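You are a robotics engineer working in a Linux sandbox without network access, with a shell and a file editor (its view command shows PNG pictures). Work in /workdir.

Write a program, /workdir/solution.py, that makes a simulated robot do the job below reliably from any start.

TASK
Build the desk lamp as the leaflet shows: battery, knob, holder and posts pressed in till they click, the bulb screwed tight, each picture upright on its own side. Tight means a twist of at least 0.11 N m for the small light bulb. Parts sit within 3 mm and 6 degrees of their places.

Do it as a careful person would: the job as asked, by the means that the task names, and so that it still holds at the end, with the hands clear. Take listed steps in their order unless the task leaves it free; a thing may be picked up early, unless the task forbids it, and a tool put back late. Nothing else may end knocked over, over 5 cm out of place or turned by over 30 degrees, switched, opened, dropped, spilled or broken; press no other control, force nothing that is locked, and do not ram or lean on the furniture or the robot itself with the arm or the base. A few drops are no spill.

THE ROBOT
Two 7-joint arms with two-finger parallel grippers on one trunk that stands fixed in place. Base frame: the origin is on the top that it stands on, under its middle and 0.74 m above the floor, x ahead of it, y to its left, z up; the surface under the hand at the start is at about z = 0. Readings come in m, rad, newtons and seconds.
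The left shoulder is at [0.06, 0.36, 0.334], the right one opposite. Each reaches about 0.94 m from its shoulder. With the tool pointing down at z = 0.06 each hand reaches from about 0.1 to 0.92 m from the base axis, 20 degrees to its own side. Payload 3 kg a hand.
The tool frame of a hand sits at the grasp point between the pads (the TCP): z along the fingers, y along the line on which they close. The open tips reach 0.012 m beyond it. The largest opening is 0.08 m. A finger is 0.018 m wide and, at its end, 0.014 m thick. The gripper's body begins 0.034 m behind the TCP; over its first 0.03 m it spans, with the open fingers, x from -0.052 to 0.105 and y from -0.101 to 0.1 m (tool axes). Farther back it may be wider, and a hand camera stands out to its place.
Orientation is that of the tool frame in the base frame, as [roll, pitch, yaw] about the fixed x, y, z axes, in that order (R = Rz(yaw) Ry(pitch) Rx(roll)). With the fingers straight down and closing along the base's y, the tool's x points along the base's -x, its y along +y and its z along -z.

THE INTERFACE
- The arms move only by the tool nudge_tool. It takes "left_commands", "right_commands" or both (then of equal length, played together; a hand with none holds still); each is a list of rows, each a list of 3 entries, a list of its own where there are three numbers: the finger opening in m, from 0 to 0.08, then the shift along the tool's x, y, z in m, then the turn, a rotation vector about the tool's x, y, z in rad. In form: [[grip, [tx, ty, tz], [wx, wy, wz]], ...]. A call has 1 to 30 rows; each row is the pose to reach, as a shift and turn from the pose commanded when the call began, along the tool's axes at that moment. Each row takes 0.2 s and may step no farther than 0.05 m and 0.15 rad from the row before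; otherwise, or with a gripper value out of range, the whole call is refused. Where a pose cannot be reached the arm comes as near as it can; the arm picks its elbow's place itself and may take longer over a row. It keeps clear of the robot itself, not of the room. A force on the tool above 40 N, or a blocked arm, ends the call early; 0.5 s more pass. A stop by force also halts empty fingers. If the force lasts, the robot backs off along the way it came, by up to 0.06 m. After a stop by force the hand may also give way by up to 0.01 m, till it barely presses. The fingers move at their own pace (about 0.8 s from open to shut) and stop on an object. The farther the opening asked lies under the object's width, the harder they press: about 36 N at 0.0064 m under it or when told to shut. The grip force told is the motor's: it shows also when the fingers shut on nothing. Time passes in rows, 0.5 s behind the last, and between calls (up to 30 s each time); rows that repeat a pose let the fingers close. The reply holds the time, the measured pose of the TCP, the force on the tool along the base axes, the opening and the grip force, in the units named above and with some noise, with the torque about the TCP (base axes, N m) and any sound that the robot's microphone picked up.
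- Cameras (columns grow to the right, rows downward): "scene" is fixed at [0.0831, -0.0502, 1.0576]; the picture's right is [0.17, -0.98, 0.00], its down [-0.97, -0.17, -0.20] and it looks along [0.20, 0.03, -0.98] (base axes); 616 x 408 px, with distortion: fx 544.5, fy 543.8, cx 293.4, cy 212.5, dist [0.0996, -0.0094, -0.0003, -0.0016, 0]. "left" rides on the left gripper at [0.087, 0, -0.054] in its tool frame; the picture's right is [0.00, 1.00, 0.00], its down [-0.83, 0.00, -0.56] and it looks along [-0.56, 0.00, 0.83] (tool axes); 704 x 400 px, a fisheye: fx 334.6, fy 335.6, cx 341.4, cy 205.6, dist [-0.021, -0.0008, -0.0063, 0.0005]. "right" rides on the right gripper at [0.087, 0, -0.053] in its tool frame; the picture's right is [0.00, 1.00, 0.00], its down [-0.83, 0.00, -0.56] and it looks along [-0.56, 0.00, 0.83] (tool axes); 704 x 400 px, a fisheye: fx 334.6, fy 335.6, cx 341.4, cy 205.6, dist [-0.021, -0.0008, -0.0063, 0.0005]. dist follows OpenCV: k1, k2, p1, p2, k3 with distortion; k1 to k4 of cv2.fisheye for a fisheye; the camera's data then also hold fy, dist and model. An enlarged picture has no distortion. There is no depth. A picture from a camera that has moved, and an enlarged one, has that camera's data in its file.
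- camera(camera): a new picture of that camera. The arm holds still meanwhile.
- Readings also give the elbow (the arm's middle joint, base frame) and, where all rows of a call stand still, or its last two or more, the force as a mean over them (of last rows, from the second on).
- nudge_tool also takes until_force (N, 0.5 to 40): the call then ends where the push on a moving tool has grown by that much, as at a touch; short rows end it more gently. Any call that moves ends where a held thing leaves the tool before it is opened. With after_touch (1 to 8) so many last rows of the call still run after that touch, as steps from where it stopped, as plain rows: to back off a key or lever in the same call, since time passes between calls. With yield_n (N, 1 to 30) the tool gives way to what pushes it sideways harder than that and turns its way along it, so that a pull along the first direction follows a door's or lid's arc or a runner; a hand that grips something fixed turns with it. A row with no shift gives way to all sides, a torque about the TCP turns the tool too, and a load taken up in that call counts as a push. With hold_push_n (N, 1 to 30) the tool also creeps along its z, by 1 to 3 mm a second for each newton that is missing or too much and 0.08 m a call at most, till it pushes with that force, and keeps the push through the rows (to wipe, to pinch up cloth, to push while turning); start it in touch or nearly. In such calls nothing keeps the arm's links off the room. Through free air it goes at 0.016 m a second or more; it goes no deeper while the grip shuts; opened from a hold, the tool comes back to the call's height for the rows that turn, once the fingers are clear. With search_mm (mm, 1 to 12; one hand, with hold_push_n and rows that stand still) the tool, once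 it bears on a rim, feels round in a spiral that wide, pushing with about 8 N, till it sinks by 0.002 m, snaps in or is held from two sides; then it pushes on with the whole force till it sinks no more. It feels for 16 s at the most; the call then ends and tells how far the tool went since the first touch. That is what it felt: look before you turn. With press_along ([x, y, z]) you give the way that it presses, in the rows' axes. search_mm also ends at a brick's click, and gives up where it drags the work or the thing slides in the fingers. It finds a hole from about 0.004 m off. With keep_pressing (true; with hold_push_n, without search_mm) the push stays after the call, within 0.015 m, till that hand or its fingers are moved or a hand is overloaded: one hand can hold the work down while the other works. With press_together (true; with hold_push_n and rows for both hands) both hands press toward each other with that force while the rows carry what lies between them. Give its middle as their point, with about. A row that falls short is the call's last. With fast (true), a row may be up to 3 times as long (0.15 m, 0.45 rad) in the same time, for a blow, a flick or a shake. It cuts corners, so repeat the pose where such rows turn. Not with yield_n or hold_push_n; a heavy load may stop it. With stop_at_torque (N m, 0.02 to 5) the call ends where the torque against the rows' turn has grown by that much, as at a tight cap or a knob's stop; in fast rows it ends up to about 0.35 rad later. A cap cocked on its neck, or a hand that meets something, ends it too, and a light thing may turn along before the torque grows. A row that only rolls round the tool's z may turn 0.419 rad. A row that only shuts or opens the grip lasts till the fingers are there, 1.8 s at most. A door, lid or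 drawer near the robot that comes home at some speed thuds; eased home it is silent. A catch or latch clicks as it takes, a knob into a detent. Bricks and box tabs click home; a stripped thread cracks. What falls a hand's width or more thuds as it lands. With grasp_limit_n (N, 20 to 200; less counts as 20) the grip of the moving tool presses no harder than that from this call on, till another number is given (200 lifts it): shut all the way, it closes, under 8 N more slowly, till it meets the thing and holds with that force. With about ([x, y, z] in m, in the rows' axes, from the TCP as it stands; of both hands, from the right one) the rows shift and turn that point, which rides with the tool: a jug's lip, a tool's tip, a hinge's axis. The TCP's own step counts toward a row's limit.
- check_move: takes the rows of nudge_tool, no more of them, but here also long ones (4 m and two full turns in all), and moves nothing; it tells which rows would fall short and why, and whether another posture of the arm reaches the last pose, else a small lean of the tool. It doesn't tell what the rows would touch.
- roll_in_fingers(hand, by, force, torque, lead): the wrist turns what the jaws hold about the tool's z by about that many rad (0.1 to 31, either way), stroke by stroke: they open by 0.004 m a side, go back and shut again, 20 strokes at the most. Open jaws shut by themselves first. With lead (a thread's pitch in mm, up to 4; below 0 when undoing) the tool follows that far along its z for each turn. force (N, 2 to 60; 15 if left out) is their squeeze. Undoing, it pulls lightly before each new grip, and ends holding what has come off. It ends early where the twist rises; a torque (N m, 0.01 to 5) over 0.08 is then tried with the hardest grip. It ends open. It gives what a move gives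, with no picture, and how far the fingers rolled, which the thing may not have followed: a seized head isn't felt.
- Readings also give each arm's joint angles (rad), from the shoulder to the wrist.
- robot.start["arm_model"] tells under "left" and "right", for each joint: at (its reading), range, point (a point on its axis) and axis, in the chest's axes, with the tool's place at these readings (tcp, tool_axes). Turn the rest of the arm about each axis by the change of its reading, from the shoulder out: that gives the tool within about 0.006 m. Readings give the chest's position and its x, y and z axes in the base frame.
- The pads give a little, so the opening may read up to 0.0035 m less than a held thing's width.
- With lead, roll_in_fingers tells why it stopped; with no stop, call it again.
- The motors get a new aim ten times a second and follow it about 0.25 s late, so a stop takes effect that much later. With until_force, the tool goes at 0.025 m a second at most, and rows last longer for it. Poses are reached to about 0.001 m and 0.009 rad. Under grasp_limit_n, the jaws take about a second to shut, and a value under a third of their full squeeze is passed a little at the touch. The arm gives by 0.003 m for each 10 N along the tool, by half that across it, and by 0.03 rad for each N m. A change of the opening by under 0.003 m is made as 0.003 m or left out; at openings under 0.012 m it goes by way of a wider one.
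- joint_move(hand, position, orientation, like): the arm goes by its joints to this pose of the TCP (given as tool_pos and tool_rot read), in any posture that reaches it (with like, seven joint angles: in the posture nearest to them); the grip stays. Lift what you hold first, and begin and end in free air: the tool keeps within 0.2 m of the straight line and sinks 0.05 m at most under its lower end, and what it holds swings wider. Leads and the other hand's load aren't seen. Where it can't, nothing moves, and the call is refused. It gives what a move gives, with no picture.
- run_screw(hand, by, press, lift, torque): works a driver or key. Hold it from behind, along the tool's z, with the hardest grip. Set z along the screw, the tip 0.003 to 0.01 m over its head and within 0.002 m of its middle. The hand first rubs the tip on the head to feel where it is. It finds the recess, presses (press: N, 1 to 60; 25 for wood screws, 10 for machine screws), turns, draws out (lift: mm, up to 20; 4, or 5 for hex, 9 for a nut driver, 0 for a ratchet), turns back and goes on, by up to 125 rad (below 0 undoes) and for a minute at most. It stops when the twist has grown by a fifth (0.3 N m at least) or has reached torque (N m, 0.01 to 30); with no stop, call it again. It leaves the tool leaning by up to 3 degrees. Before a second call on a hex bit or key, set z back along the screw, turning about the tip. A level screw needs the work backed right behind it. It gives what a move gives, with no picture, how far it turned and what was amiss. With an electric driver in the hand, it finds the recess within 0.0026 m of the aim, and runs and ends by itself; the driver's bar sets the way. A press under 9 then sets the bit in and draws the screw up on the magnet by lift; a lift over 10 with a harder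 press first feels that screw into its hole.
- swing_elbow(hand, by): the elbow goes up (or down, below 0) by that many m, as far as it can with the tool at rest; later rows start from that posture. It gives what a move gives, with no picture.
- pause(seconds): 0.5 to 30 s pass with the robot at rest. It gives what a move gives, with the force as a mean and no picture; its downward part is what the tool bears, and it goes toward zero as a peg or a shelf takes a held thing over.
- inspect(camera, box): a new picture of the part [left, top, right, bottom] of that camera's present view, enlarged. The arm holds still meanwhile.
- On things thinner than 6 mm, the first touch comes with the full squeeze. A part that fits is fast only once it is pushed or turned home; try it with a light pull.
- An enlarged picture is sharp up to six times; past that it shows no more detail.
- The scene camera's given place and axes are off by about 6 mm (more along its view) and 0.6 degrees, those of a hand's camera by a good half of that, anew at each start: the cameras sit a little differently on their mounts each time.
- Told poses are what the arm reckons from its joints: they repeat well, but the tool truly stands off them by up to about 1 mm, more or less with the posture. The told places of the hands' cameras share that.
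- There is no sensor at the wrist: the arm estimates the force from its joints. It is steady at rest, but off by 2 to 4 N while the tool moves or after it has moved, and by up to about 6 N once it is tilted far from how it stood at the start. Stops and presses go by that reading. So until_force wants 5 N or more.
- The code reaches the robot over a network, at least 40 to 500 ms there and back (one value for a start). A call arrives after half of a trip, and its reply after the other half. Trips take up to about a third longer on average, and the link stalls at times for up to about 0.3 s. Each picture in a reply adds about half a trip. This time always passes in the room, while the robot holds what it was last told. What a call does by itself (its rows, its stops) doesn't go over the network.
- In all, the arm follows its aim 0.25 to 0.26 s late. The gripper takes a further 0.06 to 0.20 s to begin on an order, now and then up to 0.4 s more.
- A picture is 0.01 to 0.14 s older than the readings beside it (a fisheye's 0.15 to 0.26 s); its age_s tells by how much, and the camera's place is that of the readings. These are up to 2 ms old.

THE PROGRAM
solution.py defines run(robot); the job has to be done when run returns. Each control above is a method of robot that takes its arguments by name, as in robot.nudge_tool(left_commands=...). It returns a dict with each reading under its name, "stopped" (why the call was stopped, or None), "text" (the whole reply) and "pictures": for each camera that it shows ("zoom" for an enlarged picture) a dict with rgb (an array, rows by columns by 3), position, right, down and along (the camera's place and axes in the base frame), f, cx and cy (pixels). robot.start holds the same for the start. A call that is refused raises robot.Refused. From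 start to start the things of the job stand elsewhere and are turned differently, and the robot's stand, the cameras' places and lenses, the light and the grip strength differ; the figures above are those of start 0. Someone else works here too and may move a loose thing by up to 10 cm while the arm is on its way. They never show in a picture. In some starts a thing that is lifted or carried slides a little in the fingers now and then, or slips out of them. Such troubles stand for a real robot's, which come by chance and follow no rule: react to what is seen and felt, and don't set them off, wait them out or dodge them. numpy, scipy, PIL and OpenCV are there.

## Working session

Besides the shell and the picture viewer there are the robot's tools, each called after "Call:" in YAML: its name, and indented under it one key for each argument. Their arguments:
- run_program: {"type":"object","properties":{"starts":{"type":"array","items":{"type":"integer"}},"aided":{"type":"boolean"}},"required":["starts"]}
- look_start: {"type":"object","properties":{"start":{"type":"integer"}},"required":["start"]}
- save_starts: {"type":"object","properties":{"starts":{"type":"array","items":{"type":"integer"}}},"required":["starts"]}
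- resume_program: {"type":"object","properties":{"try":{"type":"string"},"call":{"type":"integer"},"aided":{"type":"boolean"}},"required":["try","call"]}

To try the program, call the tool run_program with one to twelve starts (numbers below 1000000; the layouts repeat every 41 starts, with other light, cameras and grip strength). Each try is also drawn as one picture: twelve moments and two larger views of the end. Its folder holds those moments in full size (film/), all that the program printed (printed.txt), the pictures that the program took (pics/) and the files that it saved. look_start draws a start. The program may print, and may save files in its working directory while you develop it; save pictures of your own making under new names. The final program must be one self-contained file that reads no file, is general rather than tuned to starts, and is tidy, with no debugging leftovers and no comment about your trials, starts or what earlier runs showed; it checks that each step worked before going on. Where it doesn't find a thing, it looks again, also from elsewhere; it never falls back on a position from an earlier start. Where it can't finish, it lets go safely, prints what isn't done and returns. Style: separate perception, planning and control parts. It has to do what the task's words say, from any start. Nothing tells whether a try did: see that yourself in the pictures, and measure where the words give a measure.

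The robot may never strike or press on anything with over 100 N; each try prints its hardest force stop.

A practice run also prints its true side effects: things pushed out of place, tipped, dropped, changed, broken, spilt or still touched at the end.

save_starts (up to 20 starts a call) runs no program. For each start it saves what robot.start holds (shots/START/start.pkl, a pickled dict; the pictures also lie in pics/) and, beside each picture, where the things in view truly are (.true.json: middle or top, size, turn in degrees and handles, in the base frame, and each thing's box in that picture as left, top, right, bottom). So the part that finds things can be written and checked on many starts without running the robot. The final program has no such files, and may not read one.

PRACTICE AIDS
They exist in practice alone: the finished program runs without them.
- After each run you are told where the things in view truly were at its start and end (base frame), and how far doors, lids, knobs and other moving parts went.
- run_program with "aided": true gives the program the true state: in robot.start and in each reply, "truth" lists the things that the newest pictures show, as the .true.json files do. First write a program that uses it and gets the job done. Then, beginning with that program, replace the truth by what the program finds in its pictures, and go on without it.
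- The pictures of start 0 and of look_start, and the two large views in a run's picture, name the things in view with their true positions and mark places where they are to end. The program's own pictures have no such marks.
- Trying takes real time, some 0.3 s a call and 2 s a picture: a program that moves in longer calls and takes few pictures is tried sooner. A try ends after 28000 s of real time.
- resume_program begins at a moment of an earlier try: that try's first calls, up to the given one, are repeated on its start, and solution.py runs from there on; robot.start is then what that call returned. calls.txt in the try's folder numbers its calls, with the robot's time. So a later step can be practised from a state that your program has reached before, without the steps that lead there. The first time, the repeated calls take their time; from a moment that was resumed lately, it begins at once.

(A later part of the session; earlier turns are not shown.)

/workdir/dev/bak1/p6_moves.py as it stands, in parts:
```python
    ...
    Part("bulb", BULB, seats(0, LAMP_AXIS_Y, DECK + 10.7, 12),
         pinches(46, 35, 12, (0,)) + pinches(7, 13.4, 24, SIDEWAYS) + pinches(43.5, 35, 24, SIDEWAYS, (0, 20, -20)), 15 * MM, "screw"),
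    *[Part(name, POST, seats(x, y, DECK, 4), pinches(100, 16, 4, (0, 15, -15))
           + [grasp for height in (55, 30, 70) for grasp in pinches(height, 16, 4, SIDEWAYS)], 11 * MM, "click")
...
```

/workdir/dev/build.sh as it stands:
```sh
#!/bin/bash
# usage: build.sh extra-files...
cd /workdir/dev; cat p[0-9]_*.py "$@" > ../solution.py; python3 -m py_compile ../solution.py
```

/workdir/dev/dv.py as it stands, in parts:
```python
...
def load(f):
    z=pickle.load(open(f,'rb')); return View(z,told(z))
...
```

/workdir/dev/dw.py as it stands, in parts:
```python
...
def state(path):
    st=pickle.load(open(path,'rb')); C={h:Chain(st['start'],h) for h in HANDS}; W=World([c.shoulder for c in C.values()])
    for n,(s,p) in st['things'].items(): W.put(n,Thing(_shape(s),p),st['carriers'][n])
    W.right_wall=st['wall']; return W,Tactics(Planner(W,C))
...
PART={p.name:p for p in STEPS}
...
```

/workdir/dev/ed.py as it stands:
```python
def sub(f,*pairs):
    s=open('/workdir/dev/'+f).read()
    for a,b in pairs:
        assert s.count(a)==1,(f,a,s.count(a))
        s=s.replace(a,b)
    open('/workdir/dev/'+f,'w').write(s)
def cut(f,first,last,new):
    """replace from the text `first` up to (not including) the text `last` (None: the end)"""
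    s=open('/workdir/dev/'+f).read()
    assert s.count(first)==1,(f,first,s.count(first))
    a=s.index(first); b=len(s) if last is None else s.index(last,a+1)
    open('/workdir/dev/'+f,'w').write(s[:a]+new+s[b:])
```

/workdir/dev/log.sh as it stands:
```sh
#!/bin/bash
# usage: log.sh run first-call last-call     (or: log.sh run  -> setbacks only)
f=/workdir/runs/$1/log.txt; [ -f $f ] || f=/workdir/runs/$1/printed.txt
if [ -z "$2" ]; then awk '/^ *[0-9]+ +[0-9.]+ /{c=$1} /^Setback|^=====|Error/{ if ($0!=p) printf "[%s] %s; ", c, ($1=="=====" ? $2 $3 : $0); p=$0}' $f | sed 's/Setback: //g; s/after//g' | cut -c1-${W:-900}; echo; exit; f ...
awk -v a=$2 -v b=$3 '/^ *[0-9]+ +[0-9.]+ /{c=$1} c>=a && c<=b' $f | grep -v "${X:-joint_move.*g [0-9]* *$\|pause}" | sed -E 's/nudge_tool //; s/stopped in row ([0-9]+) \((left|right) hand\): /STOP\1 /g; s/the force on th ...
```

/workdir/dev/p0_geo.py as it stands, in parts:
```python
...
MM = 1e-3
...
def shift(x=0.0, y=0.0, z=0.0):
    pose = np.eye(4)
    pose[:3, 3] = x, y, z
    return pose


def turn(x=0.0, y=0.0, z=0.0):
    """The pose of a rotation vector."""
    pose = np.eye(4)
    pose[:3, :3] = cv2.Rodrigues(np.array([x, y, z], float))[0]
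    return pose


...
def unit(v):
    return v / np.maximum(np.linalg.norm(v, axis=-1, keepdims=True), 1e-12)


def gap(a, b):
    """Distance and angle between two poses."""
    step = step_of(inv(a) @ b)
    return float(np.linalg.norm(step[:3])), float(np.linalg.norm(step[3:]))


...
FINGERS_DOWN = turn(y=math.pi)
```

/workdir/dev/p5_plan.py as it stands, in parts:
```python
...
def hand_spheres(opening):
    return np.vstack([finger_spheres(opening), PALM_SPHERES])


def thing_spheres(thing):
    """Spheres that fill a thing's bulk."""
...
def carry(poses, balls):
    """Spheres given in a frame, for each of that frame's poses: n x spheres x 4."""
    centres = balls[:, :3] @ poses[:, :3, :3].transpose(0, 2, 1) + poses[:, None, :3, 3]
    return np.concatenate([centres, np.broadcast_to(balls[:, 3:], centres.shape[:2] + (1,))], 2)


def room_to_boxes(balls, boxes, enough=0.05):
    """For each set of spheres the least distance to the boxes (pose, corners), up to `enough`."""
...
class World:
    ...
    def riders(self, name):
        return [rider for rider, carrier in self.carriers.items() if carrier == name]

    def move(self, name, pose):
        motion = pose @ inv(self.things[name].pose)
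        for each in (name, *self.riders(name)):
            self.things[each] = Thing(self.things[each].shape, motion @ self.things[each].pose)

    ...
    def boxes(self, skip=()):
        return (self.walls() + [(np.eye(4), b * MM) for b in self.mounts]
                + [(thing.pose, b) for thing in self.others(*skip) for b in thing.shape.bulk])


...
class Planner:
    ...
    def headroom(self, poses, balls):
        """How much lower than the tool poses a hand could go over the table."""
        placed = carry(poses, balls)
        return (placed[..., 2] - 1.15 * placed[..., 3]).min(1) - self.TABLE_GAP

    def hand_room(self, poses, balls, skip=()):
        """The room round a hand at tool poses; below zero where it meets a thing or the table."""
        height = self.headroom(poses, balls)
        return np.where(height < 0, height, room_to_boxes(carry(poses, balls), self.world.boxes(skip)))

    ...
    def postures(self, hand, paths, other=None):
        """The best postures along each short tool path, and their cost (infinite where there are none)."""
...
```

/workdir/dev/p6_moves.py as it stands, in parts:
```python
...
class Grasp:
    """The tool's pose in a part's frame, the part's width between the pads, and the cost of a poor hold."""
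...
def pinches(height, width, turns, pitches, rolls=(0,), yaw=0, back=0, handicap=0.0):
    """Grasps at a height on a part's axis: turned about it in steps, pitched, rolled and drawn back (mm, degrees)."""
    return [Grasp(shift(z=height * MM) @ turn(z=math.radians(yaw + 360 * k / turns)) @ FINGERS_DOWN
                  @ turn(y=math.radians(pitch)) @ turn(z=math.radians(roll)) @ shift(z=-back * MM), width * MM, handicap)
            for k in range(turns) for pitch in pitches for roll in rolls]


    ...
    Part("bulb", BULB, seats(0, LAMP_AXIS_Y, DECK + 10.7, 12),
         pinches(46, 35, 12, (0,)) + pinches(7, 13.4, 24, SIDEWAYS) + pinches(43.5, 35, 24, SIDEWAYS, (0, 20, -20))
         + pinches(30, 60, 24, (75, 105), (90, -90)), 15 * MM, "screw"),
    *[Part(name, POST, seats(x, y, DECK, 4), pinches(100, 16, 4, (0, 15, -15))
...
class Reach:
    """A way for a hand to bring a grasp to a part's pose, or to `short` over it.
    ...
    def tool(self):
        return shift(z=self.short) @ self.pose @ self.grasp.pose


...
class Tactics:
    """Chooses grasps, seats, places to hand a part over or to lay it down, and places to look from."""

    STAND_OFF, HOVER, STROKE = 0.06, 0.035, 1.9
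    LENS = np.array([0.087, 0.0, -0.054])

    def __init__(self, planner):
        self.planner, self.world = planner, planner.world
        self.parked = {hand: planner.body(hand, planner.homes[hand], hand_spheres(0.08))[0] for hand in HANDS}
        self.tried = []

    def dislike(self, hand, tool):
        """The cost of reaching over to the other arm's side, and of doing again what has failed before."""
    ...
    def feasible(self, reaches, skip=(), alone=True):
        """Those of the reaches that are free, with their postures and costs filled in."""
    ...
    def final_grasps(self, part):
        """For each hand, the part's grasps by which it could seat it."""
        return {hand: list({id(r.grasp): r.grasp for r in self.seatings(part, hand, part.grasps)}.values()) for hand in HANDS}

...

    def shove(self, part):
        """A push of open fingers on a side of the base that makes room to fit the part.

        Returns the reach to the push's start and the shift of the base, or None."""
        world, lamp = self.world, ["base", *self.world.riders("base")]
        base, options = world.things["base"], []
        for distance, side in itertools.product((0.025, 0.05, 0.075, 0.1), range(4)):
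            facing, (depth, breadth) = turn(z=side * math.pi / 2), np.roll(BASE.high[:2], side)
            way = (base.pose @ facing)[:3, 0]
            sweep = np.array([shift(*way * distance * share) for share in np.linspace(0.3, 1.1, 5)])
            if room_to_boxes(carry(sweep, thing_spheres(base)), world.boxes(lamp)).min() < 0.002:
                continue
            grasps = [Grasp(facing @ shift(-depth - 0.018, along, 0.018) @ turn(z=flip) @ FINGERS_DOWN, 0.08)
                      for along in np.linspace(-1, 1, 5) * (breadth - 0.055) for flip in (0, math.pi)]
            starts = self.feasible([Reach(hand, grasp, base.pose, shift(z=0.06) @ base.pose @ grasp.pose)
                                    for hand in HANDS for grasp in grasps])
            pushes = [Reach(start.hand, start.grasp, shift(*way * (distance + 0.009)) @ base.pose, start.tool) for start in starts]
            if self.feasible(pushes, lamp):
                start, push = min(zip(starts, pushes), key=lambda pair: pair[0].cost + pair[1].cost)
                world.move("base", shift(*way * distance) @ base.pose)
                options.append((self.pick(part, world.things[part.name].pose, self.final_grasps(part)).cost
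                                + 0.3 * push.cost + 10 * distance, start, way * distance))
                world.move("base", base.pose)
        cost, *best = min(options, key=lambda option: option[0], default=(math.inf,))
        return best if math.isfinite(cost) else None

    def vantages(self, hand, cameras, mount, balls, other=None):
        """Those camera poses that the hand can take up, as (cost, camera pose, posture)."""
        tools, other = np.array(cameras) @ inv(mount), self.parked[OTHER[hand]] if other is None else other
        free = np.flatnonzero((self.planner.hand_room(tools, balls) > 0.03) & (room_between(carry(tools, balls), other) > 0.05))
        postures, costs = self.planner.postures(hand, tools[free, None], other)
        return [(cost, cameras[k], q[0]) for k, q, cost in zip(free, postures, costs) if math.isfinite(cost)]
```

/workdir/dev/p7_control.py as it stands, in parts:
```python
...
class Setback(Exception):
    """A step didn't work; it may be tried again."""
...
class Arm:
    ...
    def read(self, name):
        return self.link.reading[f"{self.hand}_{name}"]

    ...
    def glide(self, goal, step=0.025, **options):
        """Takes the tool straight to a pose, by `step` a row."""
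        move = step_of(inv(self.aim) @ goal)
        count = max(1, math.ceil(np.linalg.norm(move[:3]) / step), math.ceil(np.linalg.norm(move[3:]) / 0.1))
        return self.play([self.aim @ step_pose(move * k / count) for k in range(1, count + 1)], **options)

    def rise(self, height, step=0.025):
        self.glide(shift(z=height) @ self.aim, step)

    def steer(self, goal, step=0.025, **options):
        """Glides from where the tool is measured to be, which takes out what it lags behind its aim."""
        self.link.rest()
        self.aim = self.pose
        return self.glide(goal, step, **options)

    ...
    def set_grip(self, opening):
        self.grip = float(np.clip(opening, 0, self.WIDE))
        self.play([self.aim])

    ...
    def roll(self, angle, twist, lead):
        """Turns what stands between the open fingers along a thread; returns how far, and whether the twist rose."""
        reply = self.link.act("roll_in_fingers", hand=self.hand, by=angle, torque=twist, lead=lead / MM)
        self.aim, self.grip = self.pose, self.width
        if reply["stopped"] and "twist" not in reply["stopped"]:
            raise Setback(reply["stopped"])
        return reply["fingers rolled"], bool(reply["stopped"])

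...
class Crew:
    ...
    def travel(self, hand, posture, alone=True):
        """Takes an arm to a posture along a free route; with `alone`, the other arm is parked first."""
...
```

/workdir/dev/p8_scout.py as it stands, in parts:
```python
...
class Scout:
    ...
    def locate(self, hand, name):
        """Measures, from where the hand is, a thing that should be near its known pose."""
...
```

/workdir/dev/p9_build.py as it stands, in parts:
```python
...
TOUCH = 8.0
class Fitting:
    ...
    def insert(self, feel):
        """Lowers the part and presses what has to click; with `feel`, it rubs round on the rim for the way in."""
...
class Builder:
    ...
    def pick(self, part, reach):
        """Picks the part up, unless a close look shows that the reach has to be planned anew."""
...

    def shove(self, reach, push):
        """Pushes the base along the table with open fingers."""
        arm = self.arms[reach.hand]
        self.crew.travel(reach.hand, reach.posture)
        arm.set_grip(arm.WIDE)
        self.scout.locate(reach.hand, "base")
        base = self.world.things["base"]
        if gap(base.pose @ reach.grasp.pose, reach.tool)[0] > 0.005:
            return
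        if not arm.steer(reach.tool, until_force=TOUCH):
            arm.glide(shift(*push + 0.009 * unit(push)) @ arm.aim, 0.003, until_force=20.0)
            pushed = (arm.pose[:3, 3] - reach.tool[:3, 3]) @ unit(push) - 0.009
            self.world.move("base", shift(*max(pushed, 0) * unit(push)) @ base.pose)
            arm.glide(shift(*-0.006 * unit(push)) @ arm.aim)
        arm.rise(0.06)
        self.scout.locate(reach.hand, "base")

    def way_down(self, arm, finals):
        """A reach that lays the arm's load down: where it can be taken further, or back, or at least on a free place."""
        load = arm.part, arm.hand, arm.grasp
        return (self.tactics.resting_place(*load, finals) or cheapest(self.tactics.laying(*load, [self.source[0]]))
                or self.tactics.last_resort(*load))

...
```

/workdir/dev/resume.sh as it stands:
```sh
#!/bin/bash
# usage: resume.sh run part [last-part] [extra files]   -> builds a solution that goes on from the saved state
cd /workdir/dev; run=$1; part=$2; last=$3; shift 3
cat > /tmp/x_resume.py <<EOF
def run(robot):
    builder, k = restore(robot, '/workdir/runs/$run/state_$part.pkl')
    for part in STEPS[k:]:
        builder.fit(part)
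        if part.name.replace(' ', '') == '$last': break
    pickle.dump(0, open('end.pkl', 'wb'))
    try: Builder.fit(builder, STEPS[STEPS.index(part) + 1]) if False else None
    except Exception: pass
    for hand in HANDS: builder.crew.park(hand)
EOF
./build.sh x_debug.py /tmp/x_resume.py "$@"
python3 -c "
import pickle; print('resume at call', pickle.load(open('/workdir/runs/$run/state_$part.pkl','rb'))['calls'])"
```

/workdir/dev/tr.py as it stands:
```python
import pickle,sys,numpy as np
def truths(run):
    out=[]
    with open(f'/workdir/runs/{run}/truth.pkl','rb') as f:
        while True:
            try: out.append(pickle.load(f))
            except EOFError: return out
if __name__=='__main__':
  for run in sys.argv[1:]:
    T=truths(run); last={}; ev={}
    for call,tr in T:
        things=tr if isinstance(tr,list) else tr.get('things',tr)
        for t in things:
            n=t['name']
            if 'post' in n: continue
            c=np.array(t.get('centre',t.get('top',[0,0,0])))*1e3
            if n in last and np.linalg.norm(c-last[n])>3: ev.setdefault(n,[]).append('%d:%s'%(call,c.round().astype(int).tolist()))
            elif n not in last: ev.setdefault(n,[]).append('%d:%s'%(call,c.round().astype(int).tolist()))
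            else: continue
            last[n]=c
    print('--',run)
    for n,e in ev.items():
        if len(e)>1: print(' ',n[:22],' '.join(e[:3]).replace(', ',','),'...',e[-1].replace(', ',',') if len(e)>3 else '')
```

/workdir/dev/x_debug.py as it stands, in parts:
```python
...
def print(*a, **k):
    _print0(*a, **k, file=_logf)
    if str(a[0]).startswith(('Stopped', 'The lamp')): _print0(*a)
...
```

View /workdir/tmp/a.png

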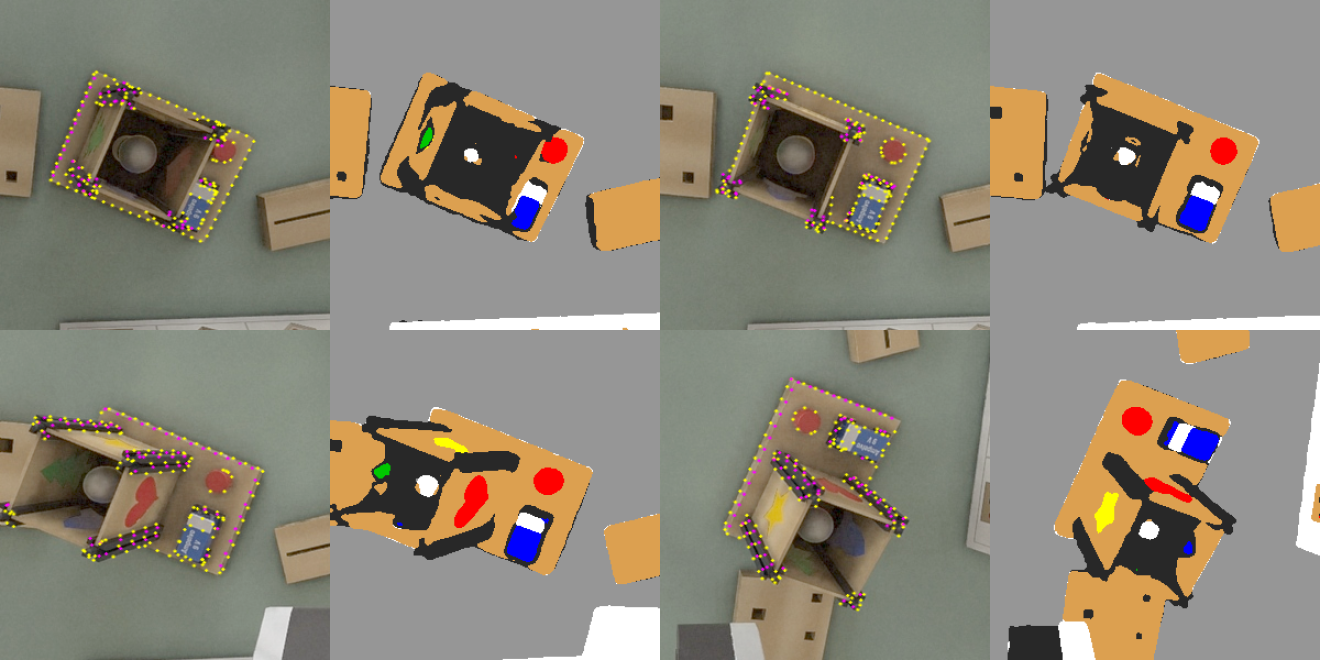

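View /workdir/tmp/b.png

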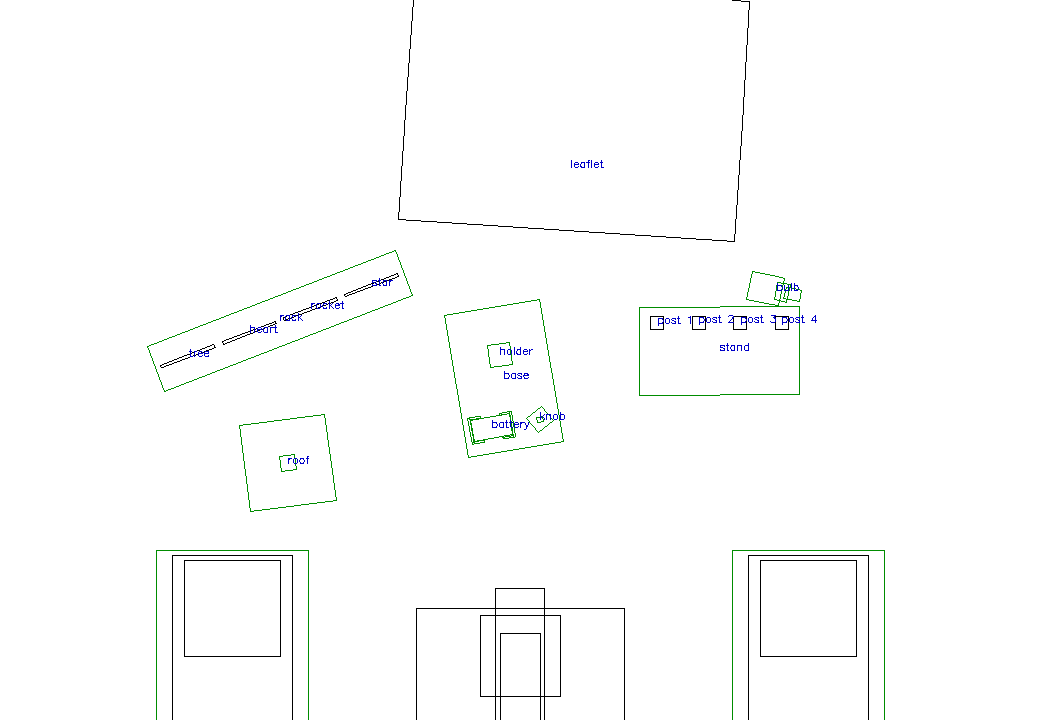

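```bash
cd /workdir; ls shots | head -50 | tr '\n' ' '; ls shots/19/pics; python3 - <<'E'
import json,glob
for f in sorted(glob.glob('/workdir/shots/19/pics/*scene*.true.json')):
    d=json.load(open(f))
    for t in (d if isinstance(d,list) else d.get('things',d)): print(str(t)[:260])
E
cat dev/tv.py; cat dev/t_plan.py
```

```text
0 1 10 11 12 13 14 15 16 17 18 19 2 3 4 5 6 7 8 9 000_left.json
000_left.png
000_left.true.json
000_right.json
000_right.png
000_right.true.json
000_scene.json
000_scene.png
000_scene.true.json
{'name': 'lamp base', 'centre': [0.349, 0.017, 0.018], 'size': [0.12, 0.18, 0.035], 'yaw': -79.0, 'tilt': 0, 'foot_top_z': [0.0, 0.035], 'box': [302, 210, 391, 261]}
{'name': 'green tree panel', 'centre': [0.376, 0.415, 0.059], 'size': [0.071, 0.003, 0.109], 'yaw': -69.0, 'tilt': 1, 'foot_top_z': [0.004, 0.113], 'box': [199, 277, 227, 364]}
{'name': 'blue rocket panel', 'centre': [0.434, 0.262, 0.059], 'size': [0.071, 0.003, 0.109], 'yaw': -69.0, 'tilt': 1, 'foot_top_z': [0.004, 0.113], 'box': [237, 222, 255, 291]}
{'name': 'yellow star panel', 'centre': [0.464, 0.186, 0.059], 'size': [0.071, 0.003, 0.109], 'yaw': -69.0, 'tilt': 1, 'foot_top_z': [0.004, 0.113], 'box': [251, 201, 266, 263]}
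{'name': 'red heart panel', 'centre': [0.403, 0.338, 0.059], 'size': [0.071, 0.003, 0.109], 'yaw': -69.0, 'tilt': 1, 'foot_top_z': [0.004, 0.113], 'box': [223, 248, 242, 323]}
{'name': 'lamp roof', 'centre': [0.242, 0.291, 0.012], 'size': [0.108, 0.108, 0.024], 'yaw': 8.0, 'tilt': 0, 'foot_top_z': [0.0, 0.024], 'box': [291, 304, 381, 373]}
{'name': 'corner post', 'centre': [0.416, -0.172, 0.072], 'size': [0.016, 0.016, 0.13], 'yaw': -90.0, 'tilt': 0, 'foot_top_z': [0.007, 0.137], 'box': [357, 143, 368, 191]}
{'name': 'corner post', 'centre': [0.416, -0.224, 0.072], 'size': [0.016, 0.016, 0.13], 'yaw': -90.0, 'tilt': 0, 'foot_top_z': [0.007, 0.137], 'box': [366, 137, 377, 184]}
{'name': 'corner post', 'centre': [0.416, -0.276, 0.072], 'size': [0.016, 0.016, 0.13], 'yaw': -90.0, 'tilt': 0, 'foot_top_z': [0.007, 0.137], 'box': [375, 130, 386, 176]}
{'name': 'corner post', 'centre': [0.416, -0.328, 0.072], 'size': [0.016, 0.016, 0.13], 'yaw': -90.0, 'tilt': 0, 'foot_top_z': [0.007, 0.137], 'box': [382, 124, 394, 169]}
{'name': 'bulb holder', 'centre': [0.252, -0.16, 0.014], 'size': [0.028, 0.028, 0.037], 'yaw': 74.0, 'tilt': 90, 'foot_top_z': [0.0, 0.028]}
{'name': 'small light bulb', 'centre': [0.457, -0.322, 0.014], 'size': [0.035, 0.035, 0.061], 'yaw': -154.0, 'tilt': 75, 'foot_top_z': [-0.016, 0.043]}
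{'name': 'lamp leaflet', 'centre': [0.632, -0.062, 0.133], 'size': [0.42, 0.193, 0.265], 'yaw': -94.0, 'tilt': 0, 'foot_top_z': [0.0, 0.265], 'box': [168, 65, 340, 241]}
{'name': 'lamp parts stand', 'centre': [0.381, -0.25, 0.009], 'size': [0.2, 0.11, 0.018], 'yaw': -90.0, 'tilt': 0, 'foot_top_z': [0.0, 0.018], 'box': [349, 165, 395, 203]}
{'name': 'panel stand', 'centre': [0.418, 0.3, 0.01], 'size': [0.332, 0.06, 0.02], 'yaw': -69.0, 'tilt': 0, 'foot_top_z': [0.0, 0.02], 'box': [186, 240, 280, 381]}
# usage: tv.py run name first last  -> true poses of the things whose name holds `name`
import sys; from tr import truths
run,names,a,b=sys.argv[1],sys.argv[2].split(','),int(sys.argv[3]),int(sys.argv[4]); last={}
for call,tr in truths(run):
    if a<=call<=b:
        for name in names:
            s=' '.join('%s y%d t%d'%(str([round(c*1e3) for c in t['centre']]).replace(' ',''),t['yaw'],t.get('tilt',0)) for t in tr if name in t['name'])
            if s and s!=last.get(name): print(call,name[:5],s,end='; '); last[name]=s
print()
import pickle,json,sys,time
for _f in ['p0_geo','p1_shapes','p2_kit','p3_vision','p4_find','p5_plan','p6_moves']: exec(open(f'/workdir/dev/{_f}.py').read())
np.set_printoptions(precision=2,suppress=True,linewidth=170)
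def tpose(t,z=0): return flat_pose(*t['centre'][:2],math.radians(t['yaw']),z)
def make(s,rng):
    st=pickle.load(open(f'/workdir/shots/{s}/start.pkl','rb')); T={}
    for c in ('scene','left','right'):
        for t in json.load(open(f'/workdir/shots/{s}/pics/000_{c}.true.json'))['things']: T[t['name']+(str(t['centre']) if 'post' in t['name'] else '')]=t
    import os
    f=f'/workdir/runs/008_start{s}/views.pkl'
    if os.path.exists(f): T.update(pickle.load(open(f,'rb'))[1])
    C={h:Chain(st,h) for h in HANDS}; W=World([c.shoulder for c in C.values()])
    def add(n,S,key,rest=np.eye(4),yaw=None):
        if key not in T: print('missing',key,end=' '); return
        t=T[key]; P=turn(z=math.radians(t['yaw']) if yaw is None else yaw)@rest
        W.put(n,Thing(S,shift(*(np.array(t['centre'])-apply(P,S.middle))[:2])@P))
    add('base',BASE,'lamp base'); add('stand',STAND,'lamp parts stand'); add('battery',BATTERY,'lamp battery'); add('knob',KNOB,'dimmer knob'); add('roof',ROOF,'lamp roof')
    add('holder',HOLDER,'bulb holder',STANCES[HOLDER][0],rng.uniform(0,6.28)); add('bulb',BULB,'small light bulb',STANCES[BULB][0],rng.uniform(0,6.28))
    if 'stand' in W.things:
        for n,p in zip(POST_NAMES,STAND_PLACES): W.put(n,Thing(POST,W.things['stand'].pose@shift(*np.array(p)*MM)),'stand')
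    else:
        for n,t in zip(POST_NAMES,[t for k,t in T.items() if 'post' in k]): W.put(n,Thing(POST,tpose(t,.018)),'stand')
    ps={n:t for n in PANELS for k,t in T.items() if n in k}
    for n,t in ps.items(): W.put(n,Thing(PANELS[n],tpose(t,.004)),'rack')
    if len(ps)==4: W.put('rack',Thing(RACK,flat_pose(*np.mean([t['centre'][:2] for t in ps.values()],0),math.radians(t['yaw']))))
    t=T['lamp leaflet']; W.put('leaflet',Thing(LEAFLET,tpose(t)@shift(0,-.093,.006)@turn(x=math.pi/3)))
    return W,Tactics(Planner(W,C))
if __name__=='__main__':
  for s in eval(sys.argv[1]):
    W,K=make(s,np.random.default_rng(s)); line=[]; t0=time.time()
    for part in STEPS:
        if part.name not in W.things: continue
        fin=K.final_grasps(part); txt=part.name[:6]+':'
        for it in range(3):
            c=K.pick(part,W.things[part.name].pose,fin); r,ch=c.reach,c.changes
            if r is None:
                sh=K.shove(part)
                if sh is None: txt+='NOPICK'; break
                txt+='PUSH%s'%(sh[1][:2]*1e3).round(); W.move('base',shift(*sh[1])@W.things['base'].pose); fin=K.final_grasps(part); continue
            txt+='%s%.1f'%(r.hand[0],r.cost)+('/%d°'%math.degrees(lean_of(r.tool@FINGERS_DOWN)) if lean_of(r.tool@FINGERS_DOWN)>.05 else '')
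            W.take(part.name); h,g=r.hand,r.grasp
            if ch==2:
                p=K.resting_place(part,h,g,fin)
                if p is None: txt+='NOREST'; break
                W.put(part.name,Thing(part.shape,p.pose)); txt+='_'; continue
            if ch==1:
                m=K.meeting(part,h,g,fin)
                if m is None: txt+='NOMEET'; break
                txt+='(z%d,%.2f,%.1f)'%(g.pose[2,3]*1e3,m[1].tool[2,3],m[0].cost+m[1].cost); h,g=m[1].hand,m[1].grasp
            se=cheapest(K.seatings(part,h,[g])); txt+='>%.1f'%se.cost; break
        W.put(part.name,Thing(part.shape,W.things['base'].pose@part.seats[0]),'base'); line.append(txt)
    print(s,' '.join(line),'%.0fs'%(time.time()-t0),flush=True)
```

```bash
cd /workdir; python3 - <<'E'
import pickle,glob,numpy as np,sys
sys.path.insert(0,'dev')
from tr import truths
import os
for d in sorted(glob.glob('runs/02[1-8]_start*')):
    if not os.path.exists(d+'/truth.pkl'): continue
    r=os.path.basename(d); seen={}
    for call,tr in truths(r):
        for t in tr:
            if t['name'] in ('lamp parts stand','panel stand','lamp base','lamp leaflet'): seen.setdefault(t['name'],[]).append(t['centre'][:2])
    print(r,{k[:10]:int(round(np.linalg.norm(np.array(v)-v[0],axis=1).max()*1e3)) for k,v in seen.items()})
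E
python3 -c "
import json; d=json.load(open('/workdir/shots/19/pics/000_scene.true.json')); print({k:v for k,v in d.items() if k!='things'})"
```

```text
021_start0 {'lamp base': 1, 'lamp parts': 0, 'lamp leafl': 0, 'panel stan': 0}
021_start1 {'lamp base': 10, 'lamp parts': 0, 'lamp leafl': 0, 'panel stan': 1}
021_start3 {'lamp base': 1, 'lamp leafl': 0, 'lamp parts': 0, 'panel stan': 0}
021_start9 {'lamp base': 100, 'lamp parts': 0, 'lamp leafl': 0, 'panel stan': 0}
022_start0 {'lamp base': 37, 'lamp parts': 0, 'panel stan': 0}
023_start1 {'lamp base': 3, 'lamp parts': 0, 'lamp leafl': 0, 'panel stan': 2}
023_start2 {'lamp base': 19, 'lamp parts': 0, 'lamp leafl': 0, 'panel stan': 0}
023_start3 {'lamp base': 5, 'lamp leafl': 0, 'lamp parts': 0, 'panel stan': 0}
023_start4 {'lamp base': 3, 'lamp leafl': 0, 'lamp parts': 0, 'panel stan': 0}
024_start2 {'lamp base': 1, 'lamp leafl': 0, 'lamp parts': 0}
025_start2 {'lamp base': 2, 'lamp leafl': 0, 'lamp parts': 0}
026_start5 {'lamp base': 5, 'lamp parts': 0, 'lamp leafl': 0, 'panel stan': 2}
027_start10 {'lamp base': 2, 'lamp leafl': 0, 'lamp parts': 0, 'panel stan': 0}
027_start11 {'lamp base': 4, 'lamp parts': 0, 'lamp leafl': 0, 'panel stan': 1}
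027_start2 {'lamp base': 4, 'lamp parts': 0, 'lamp leafl': 0, 'panel stan': 0}
027_start6 {'lamp base': 3, 'lamp parts': 0, 'lamp leafl': 0, 'panel stan': 0}
027_start7 {'lamp base': 3, 'lamp leafl': 0, 'panel stan': 0, 'lamp parts': 0}
027_start8 {'lamp base': 3, 'lamp parts': 0, 'lamp leafl': 0, 'panel stan': 1}
028_start0 {'lamp base': 4, 'lamp parts': 1, 'lamp leafl': 0, 'panel stan': 0}
028_start12 {'lamp base': 9, 'lamp leafl': 0, 'lamp parts': 1, 'panel stan': 1}
028_start13 {'lamp base': 3, 'lamp parts': 0, 'lamp leafl': 0, 'panel stan': 0}
028_start14 {'lamp base': 3, 'lamp parts': 0, 'lamp leafl': 0, 'panel stan': 1}
028_start15 {'lamp base': 6, 'lamp parts': 0, 'lamp leafl': 0, 'panel stan': 1}
028_start16 {'lamp base': 1, 'lamp parts': 0, 'lamp leafl': 0, 'panel stan': 1}
028_start17 {'lamp base': 6, 'lamp leafl': 0, 'lamp parts': 0, 'panel stan': 0}
028_start18 {'lamp base': 2, 'lamp leafl': 0, 'lamp parts': 0, 'panel stan': 0}
028_start19 {'lamp base': 4, 'lamp parts': 0, 'lamp leafl': 0, 'panel stan': 0}
028_start9 {'lamp base': 101, 'lamp parts': 0, 'lamp leafl': 0, 'panel stan': 1}
{'time_s': 0.0}
```

```bash
cd /workdir/dev; python3 - <<'E'
exec(open('/workdir/dev/ed.py').read())
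sub('p6_moves.py',('''(0, 20, -20))
         + pinches(30, 60, 24, (75, 105), (90, -90)), 15 * MM, "screw"),''','''(0, 20, -20)),
         15 * MM, "screw"),'''),
('''        self.tried = []

''','''        self.tried, self.leeway = [], {"base": math.inf, "stand": 0.04, "rack": 0.04}

'''),
('''    """Chooses grasps, seats, places to hand a part over or to lay it down, and places to look from."""''',
'''    """Chooses grasps, seats, places to hand a part over or to lay it down, and places to look from.

    `tried` lists reaches that have failed; `leeway` tells how far things may yet be pushed aside."""'''))
cut('p6_moves.py','    def shove(self, part):','    def vantages(','''    def pushing(self, name, side, distance):
        """How open fingers can push a thing along from one of its sides: the reach to the push's start and the shift, or None."""
        thing, group = self.world.things[name], [name, *self.world.riders(name)]
        facing, (depth, breadth) = turn(z=side * math.pi / 2), np.roll(thing.shape.high[:2], side)
        way, span = (thing.pose @ facing)[:3, 0], min(2 * breadth - 0.04, 0.069)
        sweep = np.array([shift(*way * distance * share) for share in np.linspace(0, 1.1, 6)])
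        room = room_to_boxes(carry(sweep, thing_spheres(thing)), self.world.boxes(group))
        if room.min() < min(0.002, room[0] - 0.002):
            return None
        grasps = [Grasp(facing @ shift(-depth - 0.018, along, 0.018) @ turn(z=flip) @ FINGERS_DOWN, span)
                  for along in np.linspace(-1, 1, 5) * min(breadth - span / 2 - 0.02, 0.035) for flip in (0, math.pi)]
        starts = self.feasible([Reach(hand, grasp, thing.pose, shift(z=0.06) @ thing.pose @ grasp.pose)
                                for hand in HANDS for grasp in grasps])
        ends = [Reach(start.hand, start.grasp, shift(*way * (distance + 0.009)) @ thing.pose, start.tool) for start in starts]
        if not self.feasible(ends, group):
            return None
        return min(zip(starts, ends), key=lambda pair: pair[0].cost + pair[1].cost)[0], way * distance

    def shove(self, part):
        """The best push that makes room to pick and fit the part: what to push, the reach and the shift; or None."""
        world, options = self.world, []
        for name, side, distance in itertools.product(self.leeway, range(4), (0.02, 0.035, 0.05, 0.075, 0.1)):
            if distance < self.leeway[name] and (push := self.pushing(name, side, distance)):
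                before = world.things[name].pose
                world.move(name, shift(*push[1]) @ before)
                gain = self.pick(part, world.things[part.name].pose, self.final_grasps(part))
                options.append((gain.cost + 0.3 * push[0].cost + 10 * distance, name, *push))
                world.move(name, before)
        cost, *best = min(options, key=lambda option: option[0], default=(math.inf,))
        return best if math.isfinite(cost) else None

''')
cut('p9_build.py','    def shove(self, reach, push):','    def way_down(','''    def shove(self, name, reach, push):
        """Pushes a thing along the table with open fingers, unless a close look shows that it stands elsewhere."""
        arm = self.arms[reach.hand]
        self.crew.travel(reach.hand, reach.posture)
        arm.set_grip(arm.WIDE)
        self.scout.locate(reach.hand, name)
        pose = self.world.things[name].pose
        if gap(pose @ reach.grasp.pose, reach.tool)[0] > 0.005:
            return
        arm.set_grip(reach.grasp.opening)
        if arm.steer(reach.tool, until_force=TOUCH):
            arm.rise(0.06)
            self.tactics.tried.append(reach)
            raise Setback(f"the fingers don't get down beside the {name}")
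        arm.glide(shift(*push + 0.009 * unit(push)) @ arm.aim, 0.003, until_force=20.0)
        pushed = max((arm.pose[:3, 3] - reach.tool[:3, 3]) @ unit(push) - 0.009, 0.0)
        self.world.move(name, shift(*pushed * unit(push)) @ pose)
        self.tactics.leeway[name] -= pushed
        arm.glide(shift(*-0.006 * unit(push)) @ arm.aim)
        arm.rise(0.06)
        arm.set_grip(arm.WIDE)
        self.scout.locate(reach.hand, name)

''')
sub('t_plan.py',("txt+='PUSH%s'%(sh[1][:2]*1e3).round(); W.move('base',shift(*sh[1])@W.things['base'].pose)","txt+='PUSH%s%s'%(sh[0],(sh[2][:2]*1e3).round()); W.move(sh[0],shift(*sh[2])@W.things[sh[0]].pose)"))
E
cat > /tmp/t7.py <<'E'
exec(open('dw.py').read().split("if __name__")[0])
W,T=state('/workdir/runs/028_start19/state_bulb.pkl'); P=PART['bulb']
for name in T.leeway:
  for side in range(4):
    for d in (.02,.035):
        p=T.pushing(name,side,d); 
        if p:
            b=W.things[name].pose; W.move(name,shift(*p[1])@b); c=T.pick(P,W.things['bulb'].pose,T.final_grasps(P)); W.move(name,b)
            print(name,side,d,p[1]*1e3,'%.1f'%p[0].cost,c.cost,c.changes)
t0=time.time(); s=T.shove(P); print(s and (s[0],s[1].hand,s[1].tool[:3,3],s[2]),time.time()-t0)
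for part in ('holder','bulb','post 1','tree','roof'):
  try: W,T=state('/workdir/runs/028_start9/state_%s.pkl'%part.replace(' ',''))
  except Exception: continue
  P=PART[part]
  if T.pick(P,W.things[part].pose,T.final_grasps(P)).reach is None:
    t0=time.time(); s=T.shove(P); print(part,s and (s[0],s[1].hand,s[1].tool[:3,3],s[2]),time.time()-t0)
E
OMP_NUM_THREADS=1 python3 /tmp/t7.py; ./log.sh 028_start9; grep -n "shove" ../runs/028_start9/log.txt | head -3
```

```text
base 0 0.02 [  3.28 -19.73   0.02] 0.5 inf inf
base 0 0.035 [  5.73 -34.53   0.04] 0.5 inf inf
base 1 0.02 [19.73  3.28 -0.01] 0.5 inf inf
base 1 0.035 [34.53  5.73 -0.01] 0.5 inf inf
base 2 0.02 [-3.28 19.73 -0.02] 0.4 inf inf
base 2 0.035 [-5.73 34.53 -0.04] 0.4 inf inf
base 3 0.02 [-19.73  -3.28   0.01] 0.4 inf inf
base 3 0.035 [-34.53  -5.73   0.01] 0.4 inf inf
None 12.113558530807495
[64] battery; [125] knob; [168] holder; [240] bulb; [384] post1; [424] post2; [464] post3; [512] post4; [558] tree; [599] rocket; [658] star; [698] heart; [753] roof; [794] end; 

64:  71  167.7 shove     right nudge_tool [178.8 102.2  75.8] F [0.1 0.9 0.4] Mz -0.17 w 80.0 g 0 rows 1 [ 0. -0. -0. -0.  0. -0.]   
67:  74  173.1 shove     right nudge_tool [178.4 102.4  15.3] F [-0.9  0.2  1. ] Mz 0.03 w 80.0 g 0 rows 3 [ 0.41  0.02 60.1   2.23  3.4  -1.17] {'until_force': 8.0}  
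68:  75  180.0 shove     right nudge_tool [205.8  18.3  15.9] F [-2.1  3.8 -0.5] Mz 0.12 w 80.0 g 0 rows 30 [-88.38   0.     0.     0.     0.    -0.  ] {'until_force': 20.0}  
```

```bash
cd /workdir/dev; cat > /tmp/t8.py <<'E'
exec(open('dw.py').read().split("if __name__")[0])
W,T=state('/workdir/runs/028_start19/state_bulb.pkl'); P=PART['bulb']; name='stand'
print(W.right_wall)
for side in range(4):
    distance=.035
    thing, group = W.things[name], [name, *W.riders(name)]
    facing, (depth, breadth) = turn(z=side * math.pi / 2), np.roll(thing.shape.high[:2], side)
    way, span = (thing.pose @ facing)[:3, 0], min(2 * breadth - 0.04, 0.069)
    sweep = np.array([shift(*way * distance * share) for share in np.linspace(0, 1.1, 6)])
    room = room_to_boxes(carry(sweep, thing_spheres(thing)), W.boxes(group)); print(side,way,room*1e3)
    grasps = [Grasp(facing @ shift(-depth - 0.018, along, 0.018) @ turn(z=flip) @ FINGERS_DOWN, span)
                  for along in np.linspace(-1, 1, 5) * min(breadth - span / 2 - 0.02, 0.035) for flip in (0, math.pi)]
    print(T.planner.hand_room(np.array([thing.pose@g.pose for g in grasps]),hand_spheres(.08))*1e3)
    b=thing.pose; W.move(name,shift(*way*distance)@b); c=T.pick(P,W.things['bulb'].pose,T.final_grasps(P)); W.move(name,b); print(c.cost,c.changes)
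E
OMP_NUM_THREADS=1 python3 /tmp/t8.py
```

```text
-0.625
0 [ 0. -1. -0.] [0.69 1.27 1.2  0.68 1.19 1.3 ]
[-4.88 -4.88 -5.03 -5.03 -5.18 -5.18 -5.33 -5.33 -5.48 -5.48]
inf inf
1 [1. 0. 0.] [  0.69  -6.99 -12.2  -19.73 -19.71 -19.92]
[  8.8  -16.     8.8  -16.     8.8   -5.19   8.8  -16.     8.8  -16.  ]
inf inf
2 [-0.  1.  0.] [0.69 1.1  1.34 0.71 2.17 3.77]
[-5.48 -5.48 -5.33 -5.33 -5.18 -5.18 -5.03 -5.03 -4.88 -4.88]
4.201385199780225 1
3 [-1. -0. -0.] [ 0.69  8.38 16.07 23.75 31.44 39.13]
[-19.   -15.99 -19.   -16.   -13.84 -13.84 -19.   -16.82 -19.   -15.99]
inf inf
```

```bash
cd /workdir/dev; python3 - <<'E'
exec(open('/workdir/dev/ed.py').read())
sub('p6_moves.py',('''        grasps = [Grasp(facing @ shift(-depth - 0.018, along, 0.018) @ turn(z=flip) @ FINGERS_DOWN, span)
                  for along in np.linspace(-1, 1, 5) * min(breadth - span / 2 - 0.02, 0.035) for flip in (0, math.pi)]''',
'''        places = [shift(-depth - 0.018 - 0.01 * lean, along, 0.018) @ turn(y=-lean) for lean in (0, 0.3)
                  for along in np.unique(np.linspace(-1, 1, 5) * min(breadth - span / 2 - 0.02, 0.035))]
        grasps = [Grasp(facing @ place @ turn(z=flip) @ FINGERS_DOWN, span) for place in places for flip in (0, math.pi)]'''),
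('''        way, span = (thing.pose @ facing)[:3, 0], min(2 * breadth - 0.04, 0.069)''','''        way, span = (thing.pose @ facing)[:3, 0], min(2 * breadth - 0.04, 0.07)'''))
E
sed -i 's/for part in (.holder.*/for part in ("battery",):/' /tmp/t7.py; OMP_NUM_THREADS=1 python3 /tmp/t7.py | grep -v "inf inf"; ./resume.sh 028_start19 bulb bulb
```

```text
None 17.627152919769287
battery ('base', 'right', array([0.18, 0.1 , 0.02]), array([ 0.03, -0.1 ,  0.  ])) 7.43241286277771
resume at call 214
```

```bash
cd /workdir/dev; cat > /tmp/t8.py <<'E'
exec(open('dw.py').read().split("if __name__")[0])
W,T=state('/workdir/runs/028_start19/state_bulb.pkl'); P=PART['bulb']; name='stand'
side=2; distance=.035
thing, group = W.things[name], [name, *W.riders(name)]
facing, (depth, breadth) = turn(z=side * math.pi / 2), np.roll(thing.shape.high[:2], side)
way, span = (thing.pose @ facing)[:3, 0], min(2 * breadth - 0.04, 0.07)
print(depth,breadth,span)
for lean in (0,.15,.3,.45):
  for flip in (0,math.pi):
    g=Grasp(facing@shift(-depth - 0.018 - 0.01 * lean, 0, 0.018) @ turn(y=-lean)@turn(z=flip)@FINGERS_DOWN,span)
    tool=thing.pose@g.pose; balls=hand_spheres(.08)
    r=[room_to_boxes(carry(tool[None],balls[k:k+1]),W.boxes())[0] for k in range(len(balls))]; k=np.argmin(r)
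    print(lean,flip,'%.1f'%(r[k]*1e3),balls[k]*1e3,[n for n,t in W.things.items() if room_to_boxes(carry(tool[None],balls),[(t.pose,b) for b in t.shape.bulk])[0]<.002],T.planner.headroom(tool[None],balls)*1e3,T.planner.postures('right',tool[None,None],T.parked['left'])[1])
E
OMP_NUM_THREADS=1 python3 /tmp/t8.py
```

```text
0.1 0.055 0.07
0 0 -5.2 [   0.    0. -135.   50.] ['post 4'] [4.74] [0.65]
0 3.141592653589793 -5.2 [   0.    0. -135.   50.] ['post 4'] [4.74] [0.65]
0.15 0 7.1 [-41.  -6. -60.  14.] [] [4.19] [0.51]
0.15 3.141592653589793 3.0 [ 95.   3. -62.  21.] [] [4.19] [0.51]
0.3 0 9.9 [-4.2 49.   7.   5. ] [] [3.81] [0.46]
0.3 3.141592653589793 7.1 [ 95.   3. -62.  21.] [] [3.81] [0.47]
0.45 0 10.7 [-4.2 45.   7.   5. ] [] [3.61] [0.41]
0.45 3.141592653589793 3.2 [ 88.   3. -55.  21.] [] [3.61] [0.41]
```

```bash
cd /workdir/dev; sed -i 's/min(2 \* breadth - 0.04, 0.07)/min(0.7 * breadth, 0.07)/' p6_moves.py; OMP_NUM_THREADS=1 python3 /tmp/t7.py | grep -v "inf inf"; ./resume.sh 028_start19 bulb bulb
```

```text
stand 2 0.035 [-0.07 35.    0.  ] 1.0 4.201385199780225 1
('stand', 'right', array([ 0.37, -0.37,  0.02]), array([-0.  ,  0.03,  0.  ])) 18.216135025024414
battery ('base', 'right', array([0.18, 0.1 , 0.02]), array([ 0.03, -0.1 ,  0.  ])) 7.703580141067505
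resume at call 214
```

Call:
resume_program:
  try: "028_start19"
  call: 214
  aided: true

```text
start 19: the program ran to its end; ended at 848 s after 171 calls; force stops 0; side effects: none; picture: runs/031_start19/film.png
truly, at the start (base frame, m): lamp base middle [0.349, 0.017, 0.018], turned -79.0 degrees; green tree panel middle [0.376, 0.415, 0.059], turned -69.0 degrees; blue rocket panel middle [0.434, 0.262, 0.059], turned -69.0 degrees; yellow star panel middle [0.464, 0.186, 0.059], turned -69.0 degrees; red heart panel middle [0.403, 0.338, 0.059], turned -69.0 degrees; lamp roof middle [0.242, 0.291, 0.012], turned 8.0 degrees; corner post middle [0.416, -0.172, 0.072], turned -90.0 degrees; corner post middle [0.416, -0.224, 0.072], turned -90.0 degrees; corner post middle [0.416, -0.276, 0.072], turned -90.0 degrees; corner post middle [0.416, -0.328, 0.072], turned -90.0 degrees; bulb holder middle [0.252, -0.16, 0.014], turned 74.0 degrees; small light bulb middle [0.457, -0.322, 0.014], turned -154.0 degrees; lamp leaflet middle [0.632, -0.062, 0.133], turned -94.0 degrees; lamp parts stand middle [0.381, -0.25, 0.009], turned -90.0 degrees; panel stand middle [0.418, 0.3, 0.01], turned -69.0 degrees
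truly, at the end (base frame, m): lamp base middle [0.346, 0.021, 0.018], turned -82.0 degrees; green tree panel middle [0.376, 0.415, 0.059], turned -69.0 degrees; blue rocket panel middle [0.434, 0.262, 0.059], turned -69.0 degrees; yellow star panel middle [0.464, 0.186, 0.059], turned -69.0 degrees; red heart panel middle [0.403, 0.338, 0.059], turned -69.0 degrees; lamp roof middle [0.242, 0.291, 0.012], turned 8.0 degrees; corner post middle [0.417, -0.138, 0.072], turned -90.0 degrees; corner post middle [0.416, -0.189, 0.072], turned -90.0 degrees; corner post middle [0.416, -0.241, 0.072], turned -90.0 degrees; corner post middle [0.416, -0.293, 0.072], turned -90.0 degrees; bulb holder middle [0.376, 0.025, 0.028], turned 94.0 degrees; small light bulb middle [0.376, 0.025, 0.061], turned 37.0 degrees; lamp battery middle [0.285, 0.037, 0.029], turned -81.0 degrees; dimmer knob middle [0.294, -0.023, 0.033], turned 9.0 degrees
```

```bash
cd /workdir/dev; ./log.sh 031_start19; ./build.sh x_debug.py
```

```text
[215] bulb; 
```

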